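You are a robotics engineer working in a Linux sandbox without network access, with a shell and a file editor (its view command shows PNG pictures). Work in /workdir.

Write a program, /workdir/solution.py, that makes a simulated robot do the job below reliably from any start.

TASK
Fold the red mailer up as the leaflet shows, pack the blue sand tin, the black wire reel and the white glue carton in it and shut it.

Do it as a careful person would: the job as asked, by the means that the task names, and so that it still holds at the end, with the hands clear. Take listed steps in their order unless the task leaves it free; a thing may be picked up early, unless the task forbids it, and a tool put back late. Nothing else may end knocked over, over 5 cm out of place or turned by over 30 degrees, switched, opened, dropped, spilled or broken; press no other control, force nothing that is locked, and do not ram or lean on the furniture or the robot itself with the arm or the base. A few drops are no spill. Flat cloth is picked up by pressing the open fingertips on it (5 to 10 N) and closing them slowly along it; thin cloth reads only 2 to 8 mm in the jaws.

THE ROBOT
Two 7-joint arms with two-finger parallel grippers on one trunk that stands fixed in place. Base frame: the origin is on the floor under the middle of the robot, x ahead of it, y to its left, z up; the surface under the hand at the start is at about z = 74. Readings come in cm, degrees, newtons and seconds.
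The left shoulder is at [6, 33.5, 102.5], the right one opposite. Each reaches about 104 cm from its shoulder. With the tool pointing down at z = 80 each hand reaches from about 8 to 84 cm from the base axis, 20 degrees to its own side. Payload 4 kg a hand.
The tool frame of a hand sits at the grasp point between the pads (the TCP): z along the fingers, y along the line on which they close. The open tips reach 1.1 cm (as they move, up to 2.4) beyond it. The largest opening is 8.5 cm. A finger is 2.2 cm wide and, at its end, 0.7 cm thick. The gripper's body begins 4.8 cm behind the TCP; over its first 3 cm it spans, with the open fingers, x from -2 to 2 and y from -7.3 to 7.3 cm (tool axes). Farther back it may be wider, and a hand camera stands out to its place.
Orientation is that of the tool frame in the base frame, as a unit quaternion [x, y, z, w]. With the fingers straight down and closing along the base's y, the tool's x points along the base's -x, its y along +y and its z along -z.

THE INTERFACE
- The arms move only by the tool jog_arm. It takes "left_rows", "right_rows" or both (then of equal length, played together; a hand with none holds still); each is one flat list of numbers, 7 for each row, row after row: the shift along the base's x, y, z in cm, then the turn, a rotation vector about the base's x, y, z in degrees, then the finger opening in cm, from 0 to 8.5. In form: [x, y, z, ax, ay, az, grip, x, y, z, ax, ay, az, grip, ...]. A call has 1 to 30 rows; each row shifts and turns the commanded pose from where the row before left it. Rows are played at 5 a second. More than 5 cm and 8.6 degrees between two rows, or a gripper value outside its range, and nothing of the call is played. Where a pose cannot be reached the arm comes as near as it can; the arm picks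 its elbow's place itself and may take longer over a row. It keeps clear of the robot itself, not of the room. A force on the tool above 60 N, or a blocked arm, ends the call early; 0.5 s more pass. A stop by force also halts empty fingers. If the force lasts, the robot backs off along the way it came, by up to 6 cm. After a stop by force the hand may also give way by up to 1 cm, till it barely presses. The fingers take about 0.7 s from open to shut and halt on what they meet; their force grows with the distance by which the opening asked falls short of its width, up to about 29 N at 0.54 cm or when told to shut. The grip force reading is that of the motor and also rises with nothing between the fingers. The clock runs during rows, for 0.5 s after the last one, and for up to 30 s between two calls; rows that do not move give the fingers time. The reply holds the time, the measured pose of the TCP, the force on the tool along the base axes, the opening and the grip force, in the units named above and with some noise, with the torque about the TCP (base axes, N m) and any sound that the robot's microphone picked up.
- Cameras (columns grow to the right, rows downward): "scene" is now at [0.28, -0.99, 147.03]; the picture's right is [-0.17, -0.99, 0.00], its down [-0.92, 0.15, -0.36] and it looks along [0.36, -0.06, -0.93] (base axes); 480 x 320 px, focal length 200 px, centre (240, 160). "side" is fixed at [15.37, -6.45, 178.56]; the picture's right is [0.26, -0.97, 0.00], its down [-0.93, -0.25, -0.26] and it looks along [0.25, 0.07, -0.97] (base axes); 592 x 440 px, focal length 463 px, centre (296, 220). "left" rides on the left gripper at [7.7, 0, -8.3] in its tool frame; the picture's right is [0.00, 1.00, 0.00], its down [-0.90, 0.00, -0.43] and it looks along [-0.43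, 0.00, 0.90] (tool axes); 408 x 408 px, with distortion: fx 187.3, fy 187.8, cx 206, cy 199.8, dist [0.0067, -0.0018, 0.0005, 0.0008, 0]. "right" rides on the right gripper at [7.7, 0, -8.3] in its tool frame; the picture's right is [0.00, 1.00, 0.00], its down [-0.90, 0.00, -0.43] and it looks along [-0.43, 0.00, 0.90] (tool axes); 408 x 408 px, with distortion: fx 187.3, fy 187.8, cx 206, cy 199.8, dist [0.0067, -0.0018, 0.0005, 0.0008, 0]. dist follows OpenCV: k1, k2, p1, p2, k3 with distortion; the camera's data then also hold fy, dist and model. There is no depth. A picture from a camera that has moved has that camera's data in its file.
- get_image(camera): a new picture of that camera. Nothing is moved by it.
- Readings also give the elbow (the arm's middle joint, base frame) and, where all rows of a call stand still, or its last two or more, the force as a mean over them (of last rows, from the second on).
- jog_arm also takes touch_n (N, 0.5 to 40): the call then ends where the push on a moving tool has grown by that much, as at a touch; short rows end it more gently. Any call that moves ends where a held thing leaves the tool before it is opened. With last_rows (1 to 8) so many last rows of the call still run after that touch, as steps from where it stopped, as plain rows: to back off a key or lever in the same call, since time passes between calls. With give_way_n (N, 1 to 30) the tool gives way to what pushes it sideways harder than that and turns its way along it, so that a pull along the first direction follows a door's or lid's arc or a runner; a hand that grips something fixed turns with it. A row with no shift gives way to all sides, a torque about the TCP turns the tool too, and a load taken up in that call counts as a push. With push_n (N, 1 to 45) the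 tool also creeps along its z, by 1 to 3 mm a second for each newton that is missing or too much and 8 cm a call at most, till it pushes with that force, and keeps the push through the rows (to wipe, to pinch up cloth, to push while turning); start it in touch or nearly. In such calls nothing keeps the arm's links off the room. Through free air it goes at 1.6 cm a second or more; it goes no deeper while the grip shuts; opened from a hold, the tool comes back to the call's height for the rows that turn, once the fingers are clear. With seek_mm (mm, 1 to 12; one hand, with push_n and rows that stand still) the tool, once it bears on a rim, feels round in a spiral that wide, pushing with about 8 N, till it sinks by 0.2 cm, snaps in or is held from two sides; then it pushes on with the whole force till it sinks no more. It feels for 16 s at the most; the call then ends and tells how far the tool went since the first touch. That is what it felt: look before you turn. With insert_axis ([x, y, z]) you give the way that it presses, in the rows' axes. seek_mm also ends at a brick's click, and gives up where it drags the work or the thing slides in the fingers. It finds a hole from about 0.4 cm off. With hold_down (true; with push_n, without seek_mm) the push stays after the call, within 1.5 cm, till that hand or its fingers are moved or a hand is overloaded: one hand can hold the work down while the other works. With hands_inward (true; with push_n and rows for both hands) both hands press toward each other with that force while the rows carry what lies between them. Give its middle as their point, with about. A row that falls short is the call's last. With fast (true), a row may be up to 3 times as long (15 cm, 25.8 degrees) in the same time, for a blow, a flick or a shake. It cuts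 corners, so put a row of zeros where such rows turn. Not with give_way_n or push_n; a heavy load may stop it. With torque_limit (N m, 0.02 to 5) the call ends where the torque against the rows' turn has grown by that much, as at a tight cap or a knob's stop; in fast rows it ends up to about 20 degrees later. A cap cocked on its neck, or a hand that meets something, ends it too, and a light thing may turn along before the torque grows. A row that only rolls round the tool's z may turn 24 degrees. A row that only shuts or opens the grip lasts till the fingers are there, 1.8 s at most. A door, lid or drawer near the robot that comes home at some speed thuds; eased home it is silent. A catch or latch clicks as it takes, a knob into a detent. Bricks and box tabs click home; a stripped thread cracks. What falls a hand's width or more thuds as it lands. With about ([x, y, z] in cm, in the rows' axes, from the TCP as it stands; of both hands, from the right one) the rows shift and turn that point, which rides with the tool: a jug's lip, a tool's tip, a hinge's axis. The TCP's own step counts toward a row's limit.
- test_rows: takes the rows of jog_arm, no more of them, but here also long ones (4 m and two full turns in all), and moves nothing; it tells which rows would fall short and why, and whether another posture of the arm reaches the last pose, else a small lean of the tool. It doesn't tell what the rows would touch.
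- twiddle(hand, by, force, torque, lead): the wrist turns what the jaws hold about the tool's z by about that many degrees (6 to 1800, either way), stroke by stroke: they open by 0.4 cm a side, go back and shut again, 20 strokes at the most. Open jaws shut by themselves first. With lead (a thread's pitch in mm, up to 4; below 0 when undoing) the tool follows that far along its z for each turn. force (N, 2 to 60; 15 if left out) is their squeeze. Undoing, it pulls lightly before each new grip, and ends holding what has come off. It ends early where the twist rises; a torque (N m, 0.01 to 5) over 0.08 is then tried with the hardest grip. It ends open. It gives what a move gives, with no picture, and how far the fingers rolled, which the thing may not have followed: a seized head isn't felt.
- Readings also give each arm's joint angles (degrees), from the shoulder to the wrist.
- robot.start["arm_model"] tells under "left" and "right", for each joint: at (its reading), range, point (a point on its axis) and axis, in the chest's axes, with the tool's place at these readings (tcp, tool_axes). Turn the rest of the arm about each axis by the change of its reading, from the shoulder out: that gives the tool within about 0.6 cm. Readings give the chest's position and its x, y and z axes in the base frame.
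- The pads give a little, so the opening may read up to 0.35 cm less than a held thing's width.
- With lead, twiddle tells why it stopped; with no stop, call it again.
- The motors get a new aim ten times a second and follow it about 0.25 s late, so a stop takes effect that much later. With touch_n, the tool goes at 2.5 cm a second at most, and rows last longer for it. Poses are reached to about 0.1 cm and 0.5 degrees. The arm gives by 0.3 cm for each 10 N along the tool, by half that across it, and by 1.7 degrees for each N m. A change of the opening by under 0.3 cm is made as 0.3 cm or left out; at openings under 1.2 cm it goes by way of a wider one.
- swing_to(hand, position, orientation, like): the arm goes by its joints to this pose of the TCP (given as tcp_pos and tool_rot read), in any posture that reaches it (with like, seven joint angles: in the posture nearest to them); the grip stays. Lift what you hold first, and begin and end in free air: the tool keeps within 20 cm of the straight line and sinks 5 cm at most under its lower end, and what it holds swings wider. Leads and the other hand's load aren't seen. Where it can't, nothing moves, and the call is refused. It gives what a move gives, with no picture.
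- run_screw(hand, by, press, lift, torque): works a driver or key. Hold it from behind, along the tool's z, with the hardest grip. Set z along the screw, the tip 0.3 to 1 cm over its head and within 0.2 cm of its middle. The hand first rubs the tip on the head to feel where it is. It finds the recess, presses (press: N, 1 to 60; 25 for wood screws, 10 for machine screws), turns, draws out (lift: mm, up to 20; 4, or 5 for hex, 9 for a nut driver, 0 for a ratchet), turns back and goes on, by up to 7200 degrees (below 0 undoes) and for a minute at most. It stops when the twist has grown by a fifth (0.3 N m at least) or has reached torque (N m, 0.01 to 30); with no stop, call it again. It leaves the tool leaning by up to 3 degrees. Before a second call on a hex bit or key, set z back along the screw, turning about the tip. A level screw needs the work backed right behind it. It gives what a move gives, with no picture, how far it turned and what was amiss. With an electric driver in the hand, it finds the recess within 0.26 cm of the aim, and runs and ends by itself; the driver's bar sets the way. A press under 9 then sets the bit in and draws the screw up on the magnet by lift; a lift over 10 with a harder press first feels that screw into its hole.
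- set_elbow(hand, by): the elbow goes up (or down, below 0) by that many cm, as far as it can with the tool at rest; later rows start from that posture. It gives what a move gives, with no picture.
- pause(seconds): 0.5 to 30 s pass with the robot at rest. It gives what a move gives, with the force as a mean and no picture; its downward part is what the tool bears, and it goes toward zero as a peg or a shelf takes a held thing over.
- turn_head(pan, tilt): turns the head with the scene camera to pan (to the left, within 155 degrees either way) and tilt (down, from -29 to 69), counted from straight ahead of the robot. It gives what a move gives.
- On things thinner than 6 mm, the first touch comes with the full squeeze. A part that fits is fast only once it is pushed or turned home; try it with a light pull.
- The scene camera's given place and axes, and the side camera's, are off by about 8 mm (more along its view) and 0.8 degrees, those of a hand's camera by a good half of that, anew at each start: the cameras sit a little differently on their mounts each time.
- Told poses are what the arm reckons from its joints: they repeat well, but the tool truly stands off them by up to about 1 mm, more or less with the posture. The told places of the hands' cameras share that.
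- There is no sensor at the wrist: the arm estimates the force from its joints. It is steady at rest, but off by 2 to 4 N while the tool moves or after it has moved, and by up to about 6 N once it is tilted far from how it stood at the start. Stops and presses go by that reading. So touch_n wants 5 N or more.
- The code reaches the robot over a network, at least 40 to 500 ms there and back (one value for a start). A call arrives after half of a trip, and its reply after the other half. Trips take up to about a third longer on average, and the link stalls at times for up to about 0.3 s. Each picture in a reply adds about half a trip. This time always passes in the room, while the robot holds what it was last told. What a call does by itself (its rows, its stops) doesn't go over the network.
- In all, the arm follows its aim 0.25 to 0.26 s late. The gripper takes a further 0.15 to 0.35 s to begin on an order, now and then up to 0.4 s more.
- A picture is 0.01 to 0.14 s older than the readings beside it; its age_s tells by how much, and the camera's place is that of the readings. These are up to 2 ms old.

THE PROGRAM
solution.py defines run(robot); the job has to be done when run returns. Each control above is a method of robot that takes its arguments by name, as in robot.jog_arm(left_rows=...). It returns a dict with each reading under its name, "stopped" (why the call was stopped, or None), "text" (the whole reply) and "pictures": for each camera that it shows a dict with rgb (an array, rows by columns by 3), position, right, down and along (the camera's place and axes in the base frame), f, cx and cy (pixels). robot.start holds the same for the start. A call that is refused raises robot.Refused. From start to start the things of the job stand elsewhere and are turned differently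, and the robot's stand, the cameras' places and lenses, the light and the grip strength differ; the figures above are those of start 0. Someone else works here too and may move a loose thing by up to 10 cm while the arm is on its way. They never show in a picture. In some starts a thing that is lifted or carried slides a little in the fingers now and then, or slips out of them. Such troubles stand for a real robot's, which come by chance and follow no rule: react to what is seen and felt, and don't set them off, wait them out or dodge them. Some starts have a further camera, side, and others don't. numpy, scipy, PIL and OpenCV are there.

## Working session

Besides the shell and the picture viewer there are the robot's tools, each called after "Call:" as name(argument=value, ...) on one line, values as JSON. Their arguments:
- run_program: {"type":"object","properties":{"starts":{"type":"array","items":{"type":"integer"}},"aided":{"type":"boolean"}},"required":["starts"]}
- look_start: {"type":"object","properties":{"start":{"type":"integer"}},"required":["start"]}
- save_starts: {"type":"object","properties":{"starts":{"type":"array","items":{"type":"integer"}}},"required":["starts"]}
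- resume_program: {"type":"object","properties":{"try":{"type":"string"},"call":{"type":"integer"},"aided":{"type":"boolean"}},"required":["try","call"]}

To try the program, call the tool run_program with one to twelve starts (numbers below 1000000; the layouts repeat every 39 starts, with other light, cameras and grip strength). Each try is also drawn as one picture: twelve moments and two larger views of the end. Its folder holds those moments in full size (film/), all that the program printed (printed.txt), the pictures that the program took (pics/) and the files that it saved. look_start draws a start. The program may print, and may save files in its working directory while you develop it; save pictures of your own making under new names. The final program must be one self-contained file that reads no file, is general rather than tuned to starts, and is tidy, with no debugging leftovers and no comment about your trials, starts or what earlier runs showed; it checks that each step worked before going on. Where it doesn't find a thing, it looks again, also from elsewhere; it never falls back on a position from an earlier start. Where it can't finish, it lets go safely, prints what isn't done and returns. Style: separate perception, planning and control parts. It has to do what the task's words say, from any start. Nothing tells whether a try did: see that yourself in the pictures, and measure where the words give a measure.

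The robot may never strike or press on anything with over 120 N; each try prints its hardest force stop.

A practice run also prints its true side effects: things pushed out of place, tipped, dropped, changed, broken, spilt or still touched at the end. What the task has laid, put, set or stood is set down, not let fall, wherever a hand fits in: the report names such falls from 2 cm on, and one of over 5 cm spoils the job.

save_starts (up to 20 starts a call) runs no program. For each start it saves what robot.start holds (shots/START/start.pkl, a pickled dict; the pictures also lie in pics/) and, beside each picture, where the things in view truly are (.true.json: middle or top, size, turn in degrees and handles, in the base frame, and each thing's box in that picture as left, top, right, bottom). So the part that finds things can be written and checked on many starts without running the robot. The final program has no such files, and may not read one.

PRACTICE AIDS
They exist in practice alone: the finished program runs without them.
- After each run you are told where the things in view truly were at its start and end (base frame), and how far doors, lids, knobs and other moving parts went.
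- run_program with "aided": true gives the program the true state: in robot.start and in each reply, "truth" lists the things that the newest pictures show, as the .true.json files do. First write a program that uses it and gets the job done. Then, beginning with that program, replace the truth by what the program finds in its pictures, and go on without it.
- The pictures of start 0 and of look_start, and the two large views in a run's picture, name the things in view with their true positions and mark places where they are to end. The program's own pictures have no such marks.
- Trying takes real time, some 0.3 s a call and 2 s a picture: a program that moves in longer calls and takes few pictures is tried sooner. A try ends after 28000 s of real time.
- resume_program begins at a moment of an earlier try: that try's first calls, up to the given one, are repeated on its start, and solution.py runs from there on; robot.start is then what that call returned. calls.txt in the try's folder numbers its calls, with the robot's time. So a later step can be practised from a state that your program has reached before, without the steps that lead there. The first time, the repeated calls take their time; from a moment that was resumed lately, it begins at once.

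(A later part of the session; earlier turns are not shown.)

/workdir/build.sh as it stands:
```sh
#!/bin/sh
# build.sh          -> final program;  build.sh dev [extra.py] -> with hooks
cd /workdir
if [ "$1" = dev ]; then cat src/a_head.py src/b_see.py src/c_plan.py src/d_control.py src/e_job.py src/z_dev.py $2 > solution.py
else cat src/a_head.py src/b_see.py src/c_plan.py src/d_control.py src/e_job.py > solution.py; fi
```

```bash
cd /workdir; cat src/d_control.py
```

```text
# ======================================================================================
# Control
# ======================================================================================

ROWS_PER_CALL, ROWS_PER_SECOND = 30, 5
ELBOW_UP = np.array([40.0, 25, 0, 90, 0, 65, 0])        # joint angles from which postures are sought
ELBOW_LIMITS = np.array([-39.0, 112.0])                 # the lowest y and z that an elbow should take


class ArmModel:
    """The kinematics of one arm, from the joint axes that the robot tells."""

    def __init__(self, start, hand):
        model, chest = start['arm_model'][hand], np.array(start['chest axes'], float)
        self.zero, self.ranges = np.array(model['at'], float), np.array(model['range'], float)
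        self.points = model['point'] @ chest + start['chest position']
        self.joint_axes = model['axis'] @ chest
        self.joint_axes /= np.linalg.norm(self.joint_axes, axis=1, keepdims=True)
        self.tcp = model['tcp'] @ chest + start['chest position']
        self.tool = Rotation.from_matrix((model['tool_axes'] @ chest).T).as_matrix()

    def forward(self, joints):
        """The tool's place and axes at these joint angles, and each joint's place and axis."""
        turn, shift, points, axes = np.eye(3), np.zeros(3), [], []
        for point, axis, angle in zip(self.points, self.joint_axes, joints - self.zero):
            points.append(turn @ point + shift)
            axes.append(turn @ axis)
            turn = turn @ turn_about(axis, angle)
            shift = points[-1] - turn @ point
        return turn @ self.tcp + shift, turn @ self.tool, np.array(points), np.array(axes)

    def solve(self, joints, pose, steps, elbow_pull=np.zeros(3)):
        """The joint angles that reach a pose with the least motion, the elbow drawn along elbow_pull."""
        for _ in range(steps):
            place, tool, points, axes = self.forward(joints)
            miss = np.concatenate([(pose.place - place) / 30, np.radians(turn_between(tool, pose.axes))])
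            slopes = np.vstack([np.cross(axes, place - points).T / 30, axes.T])
            inverse = slopes.T @ np.linalg.inv(slopes @ slopes.T + 1e-4 * np.eye(6))
            pull = np.cross(axes, points[3] - points) @ elbow_pull * (np.arange(7) < 3)
            change = inverse @ miss + 0.01 * (pull - inverse @ slopes @ pull)
            joints = joints + np.degrees(change) * 0.3 / max(np.abs(change).max(), 0.3)
        return joints

    def ease(self, joints):
        """How far a posture is from being cramped: a joint near its end, or the elbow low or far out."""
        to_ends = np.minimum(joints - self.ranges[:, 0], self.ranges[:, 1] - joints)[[0, 2, 4, 5, 6]]
        return min(to_ends.min() - 10, 2 * (self.forward(joints)[2][3, 1:] - ELBOW_LIMITS).min())

    def easy_rows(self, joints, poses):
        """How many of these poses the arm follows before its posture gets cramped."""
        before = self.ease(joints)
        for count, pose in enumerate(poses):
            joints = self.solve(joints, pose, 3)
            now = self.ease(joints)
            if now < min(0, before - 0.3):
                return count
            before = now
        return len(poses)


def pose_between(start, goal, share):
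    axes = turn_about(turn_between(start.axes, goal.axes), share) @ start.axes
    return goal._replace(place=start.place + share * (goal.place - start.place), axes=axes)


def row_between(start, goal):
    return np.concatenate([goal.place - start.place, turn_between(start.axes, goal.axes), [goal.grip]])


def fill_in(start, waypoints, move):
    """The poses of both hands, row by row, through the waypoints."""
    track = []
    for goal in waypoints:
        rows = np.array([row_between(start[hand], goal[hand]) for hand in HANDS])
        length = max(np.linalg.norm(rows[:, :3], axis=1).max() / move.step,
                     np.linalg.norm(rows[:, 3:6], axis=1).max() / move.turn)
        count = max(int(np.ceil(length - 0.03)), 1)
        track += [{hand: pose_between(start[hand], goal[hand], (i + 1) / count) for hand in HANDS} for i in range(count)]
        start = goal
    return track


class Arms:
    """Plays moves on the robot, and keeps track of what the hands were told since they were last parked."""

    def __init__(self, robot):
        self.robot, self.readings, self.clicks = robot, robot.start, 0
        self.models = {hand: ArmModel(robot.start, hand) for hand in HANDS}
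        self.aims = {hand: self.pose(hand) for hand in HANDS}
        self.trail = [self.aims]

    def call(self, control, **arguments):
        try:
            reply = getattr(self.robot, control)(**arguments)
        except self.robot.Refused as refusal:
            raise Trouble(f'the robot refused: {refusal}') from refusal
        self.readings = {**self.readings, **reply}
        self.clicks += sum(line.count('click') for line in reply['text'].splitlines() if line.startswith('heard'))
        return reply

    def view(self, camera):
        return View(camera, self.call('get_image', camera=camera)['pictures'][camera])

    def opening(self, hand):
        return float(np.clip(self.readings[f'{hand}_gripper_width'], 0, 8.5))

    def joints(self, hand):
        return np.array(self.readings[f'{hand}_joint angles'], float)

    def pose(self, hand):
        axes = Rotation.from_quat(self.readings[f'{hand}_tool_rot']).as_matrix()
        grip = self.opening(hand)
        return Pose(hand, np.array(self.readings[f'{hand}_tcp_pos'], float), axes, grip * (grip > 1.2))

    def park(self, *poses):
        """Goes to poses in free air, where the aims are set right by the readings, and a twisted arm is unwound."""
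        self.play([Move(*poses)])
        for pose in poses:
            if np.abs(self.joints(pose.hand)[[0, 2, 4]]).max() > 120:
                self.swing(pose)
            self.aims = {**self.aims, pose.hand: self.pose(pose.hand)._replace(grip=pose.grip)}
        self.trail = [self.aims]

    def swing(self, pose):
        """Goes through free air to a pose, in a posture with the elbow up and the wrist far from its ends."""
        joints = self.models[pose.hand].solve(ELBOW_UP, pose, 200, Z + 0.3 * HANDS[pose.hand] * Y)
        reply = self.call('swing_to', hand=pose.hand, position=pose.place.tolist(),
                          orientation=Rotation.from_matrix(pose.axes).as_quat().tolist(), like=wrapped(joints).tolist())
        self.aims = {**self.aims, pose.hand: self.pose(pose.hand)}
        if reply['stopped']:
            raise Trouble(reply['stopped'])

    def play(self, moves):
        for move in moves:
            waypoints = [{**self.aims, **{path[0].hand: path[min(i, len(path) - 1)] for path in move.paths}}
                         for i in range(max(map(len, move.paths)))]
            (self.press if move.press else self.follow)(waypoints, move)

    def follow(self, waypoints, move):
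        waypoints = waypoints + waypoints[-1:] * round(move.wait * ROWS_PER_SECOND)
        while waypoints:
            track = fill_in(self.aims, waypoints, move)
            waypoints = track[self.jog(self.uncramped(track[:ROWS_PER_CALL]), move):]

    def press(self, waypoints, move):
        """Goes on row by row for as long as the force stays under the move's limit."""
        for row in fill_in(self.aims, waypoints, move):
            if np.linalg.norm(self.readings[f'{move.paths[0][0].hand}_contact_force']) < move.press:
                self.jog([row], move)
        self.call('pause', seconds=move.wait)

    def uncramped(self, track):
        """The first part of a track that the arms follow at ease; an elbow is raised if that part is too short."""
        def easy_rows():
            return min((self.models[hand].easy_rows(self.joints(hand), [row[hand] for row in track]), hand)
                       for hand in HANDS)

        count, hand = easy_rows()
        if count < min(3, len(track)):
            self.call('set_elbow', hand=hand, by=20.0)
            count = max(easy_rows()[0], 4)
        return track if count >= len(track) else track[:count - 1]

    def jog(self, track, move):
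        """Plays a track in one call, and tells how many of its rows are done."""
        rows = {hand: np.array([row_between(a[hand], b[hand]) for a, b in zip([self.aims] + track, track)])
                for hand in HANDS}
        busy = {path[0].hand for path in move.paths} | {hand for hand in HANDS if np.abs(rows[hand][:, :6]).max() > 1e-3}
        arguments = {f'{hand}_rows': rows[hand].round(5).ravel().tolist() for hand in busy}
        reply = self.call('jog_arm', **arguments, **({'touch_n': move.touch} if move.touch else {}))
        stop = reply['stopped'] or ('a hand fell short' if 'out of reach' in reply['text'] else None)
        row = re.search(r'row (\d+)', stop or '')
        done = int(row[1]) if row else len(track)
        self.trail += track[:done]
        if not stop:
            self.aims = track[-1]
            return done
        self.aims = {hand: self.pose(hand)._replace(grip=track[done - 1][hand].grip) for hand in HANDS}
        if 'as much as was asked' in stop:
            raise Touched('a hand met something')
        if 'held thing left' not in stop:
            raise Trouble(stop)
        if move.laden:
            raise Slipped('the fingers lost their hold')
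        return done

    def retrace(self):
        """Goes back the way that the hands came, from the row nearest to where they stand."""
        def gap(row):
            return sum(np.linalg.norm(row[hand].place - self.aims[hand].place) for hand in HANDS)

        way = self.trail[::-1]
        while len(way) > 1 and gap(way[1]) <= gap(way[0]):
            way.pop(0)
        self.play([Move(*([row[hand] for row in way] for hand in HANDS))])

    def back_off(self):
        """Opens the fingers a little, and draws both hands back along themselves and then up."""
        paths = []
        for hand in HANDS:
            pose = self.pose(hand)
            low = pose.place[2] < TABLE + 24
            pose = pose._replace(grip=min(self.opening(hand) + 1.3, 8.5))
            back = pose.place - 7 * low * pose.axes[:, 2]
            paths.append([pose] * 4 + [pose._replace(place=back),
                                       pose._replace(place=np.append(back[:2], max(back[2], TABLE + 27)))])
        self.play([Move(*paths, step=2)])

    def recover(self, trouble):
        """Gets the hands clear: back along their way if they can, else straight up."""
        ways = [self.back_off] if isinstance(trouble, Slipped) else [self.retrace, self.back_off]
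        for way in ways:
            with suppress(Trouble):
                return way()
```

```bash
cd /workdir; cat src/b_see.py; ./build.sh dev; python -c "import solution"
```

```text
# ======================================================================================
# Perception
# ======================================================================================

PRISMS = [np.array([(x, y, z) for x, y in panel.outline for z in (-SKIN, SKIN)]) for panel in PANELS.values()]
CORNERS = np.vstack(PRISMS)
CORNER_PANEL = np.repeat(np.arange(len(PRISMS)), [len(prism) for prism in PRISMS])
PANEL_STARTS = np.cumsum([len(prism) for prism in PRISMS])[:-1]
PLACE = {'x': 2.0, 'y': 2.0, 'heading': 6.0}

Room = namedtuple('Room', 'near far right left')
Found = namedtuple('Found', 'place heading score')


def mount_keys(camera):
    """The names of a camera's mounting errors: three shifts and three turns."""
    return [(camera, i) for i in range(6)]


def sample(image, pixels):
    """The image's values at these (column, row) places; zero outside it."""
    pixels = np.clip(pixels - 0.5, -1e4, 1e4).astype(np.float32)
    return cv2.remap(image, pixels[..., 0], pixels[..., 1], cv2.INTER_LINEAR)


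class View:
    """A picture with its camera, and what the colour of each pixel tells."""

    def __init__(self, camera, picture):
        self.camera = camera
        self.place = np.array(picture['position'], float)
        self.axes = Rotation.from_matrix([picture[key] for key in ('right', 'down', 'along')]).as_matrix()
        self.focal = np.array([picture['f'], picture.get('fy', picture['f'])])
        self.centre = np.array([picture['cx'], picture['cy']])
        self.distortion = picture.get('dist', np.zeros(5))
        self.rgb = cv2.GaussianBlur(np.asarray(picture['rgb'], np.float32)[..., :3], (0, 0), 0.7)
        r, g, b = cv2.split(self.rgb)
        red = (r - g > 0.28 * (r + g) + 4) & (g - b < 0.12 * (r + g) + 2)
        table = (g > 1.12 * r + 4) & (g > 1.03 * b)
        dark = self.rgb.max(axis=2) < 48
        self.redness = r - g
        self.table = table.astype(np.float32)
        self.card = np.select([red, table, dark], [1.0, -1.0, 0.0], -0.4).astype(np.float32)
        self.clear = np.ones_like(r)
        if camera in HANDS:
            self.clear[int(self.centre[1] + 0.19 * self.focal[1]):] = 0     # the fingers' part of the picture

    def project(self, points, mounts):
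        """Where points of the base frame lie in the picture, given the camera's mounting errors."""
        error = np.array([mounts.get(key, 0.0) for key in mount_keys(self.camera)])
        seen = (points - self.place) @ (turn_about(error[3:]) @ self.axes).T + error[:3]
        u, v = (np.clip(seen[..., i] / np.maximum(seen[..., 2], 0.5), -3, 3) for i in (0, 1))
        k1, k2, p1, p2, k3 = self.distortion
        r2 = np.minimum(u * u + v * v, 3.0)
        radial = 1 + r2 * (k1 + r2 * (k2 + r2 * k3))
        bent = np.stack([u * radial + 2 * p1 * u * v + p2 * (r2 + 2 * u * u),
                         v * radial + 2 * p2 * u * v + p1 * (r2 + 2 * v * v)], axis=-1)
        return bent * self.focal + self.centre

    def ground_point(self, pixel, height):
        """About where the ray through a pixel meets a level plane."""
        ray = np.append((pixel - self.centre) / self.focal, 1) @ self.axes
        return self.place + ray * (height - self.place[2]) / min(ray[2], -0.1)


def on_panels(placed, panel, local):
    axes, origins = placed
    return np.einsum('nij,nj->ni', axes[panel], local) + origins[panel]


def silhouette(view, mailer, placed):
    """The mask of the modelled mailer in a view, and each panel's corners with their hull."""
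    mask = np.zeros(view.card.shape, np.uint8)
    pixels = view.project(on_panels(placed, CORNER_PANEL, CORNERS), mailer).astype(np.float32)
    hulls = []
    for corners in np.split(pixels, PANEL_STARTS):
        hull = cv2.convexHull(corners, returnPoints=False).ravel()
        cv2.fillConvexPoly(mask, ((corners[hull] - 0.5) * 8).round().astype(np.int32), 1, shift=3)
        hulls.append((corners, hull))
    return mask, hulls


def overlap(views, mailer):
    """How much red the modelled mailer covers, less what else it covers, in pixels."""
    placed = place_panels(mailer)
    return sum(float(view.card[silhouette(view, mailer, placed)[0] > 0].sum()) for view in views)


def match_outline(view, mailer, span):
    """Points of the model's outline, each with the red edge found within span pixels across it.

    Returns their panels, places on the panels, normals and edge pixels, and how many could have shown.
    """
    placed = place_panels(mailer)
    mask, hulls = silhouette(view, mailer, placed)
    panel, local, normal = [], [], []
    for i, (corners, hull) in enumerate(hulls):
        for a, b in zip(hull, np.roll(hull, -1)):
            along = corners[b] - corners[a]
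            count = min(int(np.hypot(*along) / 3), 60)
            for share in (np.arange(count) + 0.5) / max(count, 1):
                panel.append(i)
                local.append(PRISMS[i][a] + share * (PRISMS[i][b] - PRISMS[i][a]))
                normal.append(np.array([along[1], -along[0]]) / np.hypot(*along))
    panel, local, normal = np.array(panel, int), np.reshape(local, (-1, 3)), np.reshape(normal, (-1, 2))
    if len(panel) == 0:
        return panel, local, normal, normal, 0
    pixels = view.project(on_panels(placed, panel, local), mailer)
    steps = np.arange(-span - 2.5, span + 3, 0.5)
    lines = pixels[:, None] + steps[:, None] * normal[:, None]
    beside = (steps >= 2) & (steps <= 4)
    card, redness = sample(view.card, lines), sample(view.redness, lines)
    could_show = ((sample(mask, lines)[:, beside].max(axis=1) == 0)
                  & (np.abs(card[:, np.abs(steps) == 3]).min(axis=1) > 0.2))
    fall = redness[:, :-2] - redness[:, 2:]
    before, here, after = fall[:, 3:-5], fall[:, 4:-4], fall[:, 5:-3]
    edge = (card[:, :-10] > 0.5) & (card[:, 10:] < -0.2) & (here >= before) & (here > after) & (here > 6)
    best = np.arange(len(panel)), np.argmax(np.where(edge, here, 0), axis=1)
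    curve = np.minimum(before[best] - 2 * here[best] + after[best], -1e-3)
    offset = steps[5:-5][best[1]] + 0.25 * (before[best] - after[best]) / curve
    keep = could_show & edge.any(axis=1)
    found = pixels + offset[:, None] * normal
    return panel[keep], local[keep], normal[keep], found[keep], int(could_show.sum())


def fit_outline(views, mailer, doubts, spans=(7, 5, 3, 2, 2)):
    """Fits the values named in doubts (name: standard deviation) to the red edges in the views.

    Returns the fitted mailer and the share of its outline that lies on such an edge.
    """
    names, sigma = list(doubts), np.array(list(doubts.values()))
    start = np.array([mailer.get(name, 0.0) for name in names])
    change = np.zeros(len(names))

    def changed(by):
        return {**mailer, **dict(zip(names, start + by * sigma))}

    def misses(by):
        model = changed(by)
        placed = place_panels(model)
        return np.concatenate([((view.project(on_panels(placed, panel, local), model) - found) * normal).sum(axis=1)
                               for view, (panel, local, normal, found, _) in zip(views, matches)])

    for span in spans:
        matches = [match_outline(view, changed(change), span) for view in views]
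        miss = misses(change)
        slopes = np.stack([(misses(change + 0.01 * unit) - miss) / 0.01 for unit in np.eye(len(names))], axis=1)
        step = np.zeros(len(names))
        for _ in range(4):
            weights = 0.3 / (1 + ((miss + slopes @ step) / (0.3 * span)) ** 2)
            weighted = slopes.T * weights
            step = -np.linalg.solve(weighted @ slopes + np.eye(len(names)), weighted @ miss + change)
        change = change + step
    could_show = sum(match[-1] for match in matches)
    return changed(change), np.sum(np.abs(misses(change)) < 1.5) / max(could_show, 60)


def climb(views, mailer, step):
    """Shifts and turns the model in ever smaller steps for as long as it covers more red."""
    best = overlap(views, mailer)
    while step > 0.2:
        trials = [{**mailer, name: mailer[name] + sign * step * doubt / 2}
                  for name, doubt in PLACE.items() for sign in (-1, 1)]
        scores = [overlap(views, trial) for trial in trials]
        if max(scores) > best:
            best, mailer = max(scores), trials[int(np.argmax(scores))]
        else:
            step /= 2
    return mailer


def search_mailer(views, mailer):
    """Looks for the mailer, folded as it is, round the largest red patch of each view."""
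    trials = []
    for view in views:
        count, _, stats, centres = cv2.connectedComponentsWithStats((view.card > 0.5).astype(np.uint8))
        if count < 2:
            continue
        patch = centres[1 + np.argmax(stats[1:, cv2.CC_STAT_AREA])]
        for heading in range(-180, 180, 15):
            trial = {**mailer, 'x': 0.0, 'y': 0.0, 'heading': heading}
            middle = on_panels(place_panels(trial), CORNER_PANEL, CORNERS).mean(axis=0)
            trial['x'], trial['y'], _ = view.ground_point(patch, middle[2]) - middle
            trials.append(trial)
    trials.sort(key=lambda trial: -overlap(views, trial))
    return max((climb(views, trial, 4.0) for trial in trials[:6] + [mailer]), key=lambda trial: overlap(views, trial))


def scan_folds(views, mailer, folds):
    """Tries each of these folds at all angles; a fold that doesn't show stays as it is thought to be."""
    for name in folds:
        angles = mailer[name] + np.arange(-176, 177, 4.0)
        angles = angles[(angles > -85) & (angles < 170)]
        scores = [overlap(views, {**mailer, name: angle}) - min(12 * abs(angle - mailer[name]), 90) for angle in angles]
        mailer = {**mailer, name: angles[int(np.argmax(scores))]}
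    return mailer


def track_mailer(views, mailer, worked):
    """Where the mailer is now and how far the folds worked on went; also how well that fits."""
    doubts = {**PLACE, **dict.fromkeys(FOLDS, 2.0), 'base': 0.1, **dict.fromkeys(worked, 8.0)}
    fits = []
    for guess in (lambda: mailer, lambda: search_mailer(views, mailer)):
        model = scan_folds(views, guess(), worked)
        model = scan_folds(views, climb(views, model, 1.0), worked)
        fits.append(fit_outline(views, model, doubts))
        if fits[-1][1] > 0.7:
            break
    return max(fits, key=lambda fit: fit[1])


def calibrate(views, mailer):
    """Fits the cameras' mounting errors together with the place of the flat blank."""
    doubts = dict(PLACE)
    for camera in sorted({view.camera for view in views}):
        doubts.update(zip(mount_keys(camera), [0.5] * 6 if camera in HANDS else [1.0] * 6))
    return fit_outline(views, mailer, doubts, (10, 8, 6, 4, 3, 2, 2))


def level_grid(x_range, y_range, cell, height):
    x, y = np.meshgrid(np.arange(*x_range, cell), np.arange(*y_range, cell), indexing='ij')
    return np.stack([x, y, np.full_like(x, height, float)], axis=-1)


def find_room(views, mailer):
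    """The limits of the bare table round the mailer: its front edge, and what stands behind and beside."""
    grid = level_grid((0.0, 120.0), (-80.0, 80.0), 0.5, TABLE)
    bare = (np.max([sample(view.table, view.project(grid, mailer)) for view in views], axis=0) > 0.5).astype(np.uint8)
    corners = (on_panels(place_panels(mailer), CORNER_PANEL, CORNERS) - grid[0, 0])[:, 1::-1] / 0.5
    blank = np.zeros_like(bare)
    for panel in np.split(corners.round().astype(np.int32), PANEL_STARTS):
        cv2.fillConvexPoly(blank, cv2.convexHull(panel), 1)
    taken = cv2.morphologyEx(1 - (bare | blank), cv2.MORPH_OPEN, np.ones((5, 5), np.uint8)) > 0
    x, y = grid[taken][:, 0], grid[taken][:, 1]
    aside = y - mailer['y']
    near = x[(np.abs(aside) < 15) & (x < mailer['x'])].max(initial=0.0)
    far = x[(np.abs(aside) < 15) & (x > mailer['x'] + FLAP_REACH)].min(initial=120.0)
    between = (x > near + 4) & (x < min(far - 4, mailer['x'] + LID_REACH))
    return Room(near, far, y[between & (aside < 0)].max(initial=-80.0), y[between & (aside > 0)].min(initial=80.0))


def item_templates(item, cell):
    """For each heading of an item: its top's inside, and its outline's normals as three products."""
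    size = int(4.2 / cell)
    x, y = np.mgrid[-size:size + 1, -size:size + 1] * cell
    for heading in [0] if item.round else range(-90, 90, 4):
        c, s = cos_sin(heading)
        outside = np.hypot(x, y) - item.length / 2 if item.round else np.maximum(
            np.abs(c * x + s * y) - item.length / 2, np.abs(c * y - s * x) - item.width / 2)
        nx, ny = np.gradient(outside, cell)
        line = np.exp(-(outside / cell) ** 2)
        inside = (outside < -0.25).astype(float)
        yield heading, inside / inside.sum(), [line * part / line.sum() for part in (nx * nx, 2 * nx * ny, ny * ny)]


def item_scores(view, mounts, name, grid, cell):
    """How much each cell of a level grid looks like the middle of an item's top, for each heading."""
    def mean(image, kernel):
        return cv2.filter2D(image.astype(np.float32), -1, kernel / 1.0)

    pixels = view.project(grid, mounts)
    rgb, clear = sample(view.rgb, pixels), sample(view.clear, pixels) > 0.99
    r, g, b = cv2.split(rgb)
    light = np.log(np.maximum(g, b) + 10)
    gx, gy = np.gradient(cv2.GaussianBlur(light, (0, 0), 0.1 / cell), cell)
    power = gx * gx + gy * gy + 0.3 ** 2
    edges = [clear * part / power for part in (gx * gx, gx * gy, gy * gy)]
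    plain = rgb.max(axis=2) - rgb.min(axis=2) < 0.22 * rgb.max(axis=2) + 6
    blue = b - np.maximum(r, g) > 0.22 * b + 8
    white = plain & (rgb.min(axis=2) > 135)
    orange = (r > 150) & (g > 0.45 * r) & (b < 0.6 * r)
    scores = []
    for _, inside, outline in item_templates(GOODS[name], cell):
        if name == 'black wire reel':
            hub = np.clip((mean(light, inside) - cv2.GaussianBlur(light, (0, 0), 0.2 / cell)) / 0.3, 0, 1)
            looks = mean(plain & (rgb.max(axis=2) < 135), inside) * (0.4 + 0.6 * hub)
        elif name == 'blue sand tin':
            looks = np.minimum(mean(white | blue, inside) / 0.8, 1) * np.clip(mean(blue, inside) / 0.06, 0.3, 1)
        else:
            looks = np.minimum(mean(white | orange, inside) / 0.7, 1) * (1 - np.minimum(mean(blue, inside) / 0.1, 1))
        scores.append(looks * sum(mean(edge, part) for edge, part in zip(edges, outline)))
    return np.array(scores)


def find_item(views, mounts, name, x_range, y_range, cell):
    """The best place of an item's bottom in this region, on the board or at the table's level."""
    item, finds = GOODS[name], []
    headings = [template[0] for template in item_templates(item, cell)]
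    for level in (TABLE + BOARD, TABLE):
        grid = level_grid(x_range, y_range, cell, level + item.height)
        scores = np.mean([item_scores(view, mounts, name, grid, cell) for view in views], axis=0)
        k, i, j = np.unravel_index(np.argmax(scores), scores.shape)
        finds.append(Found(grid[i, j] - item.height * Z, headings[k], scores[k, i, j]))
    return max(finds, key=lambda found: found.score)
```

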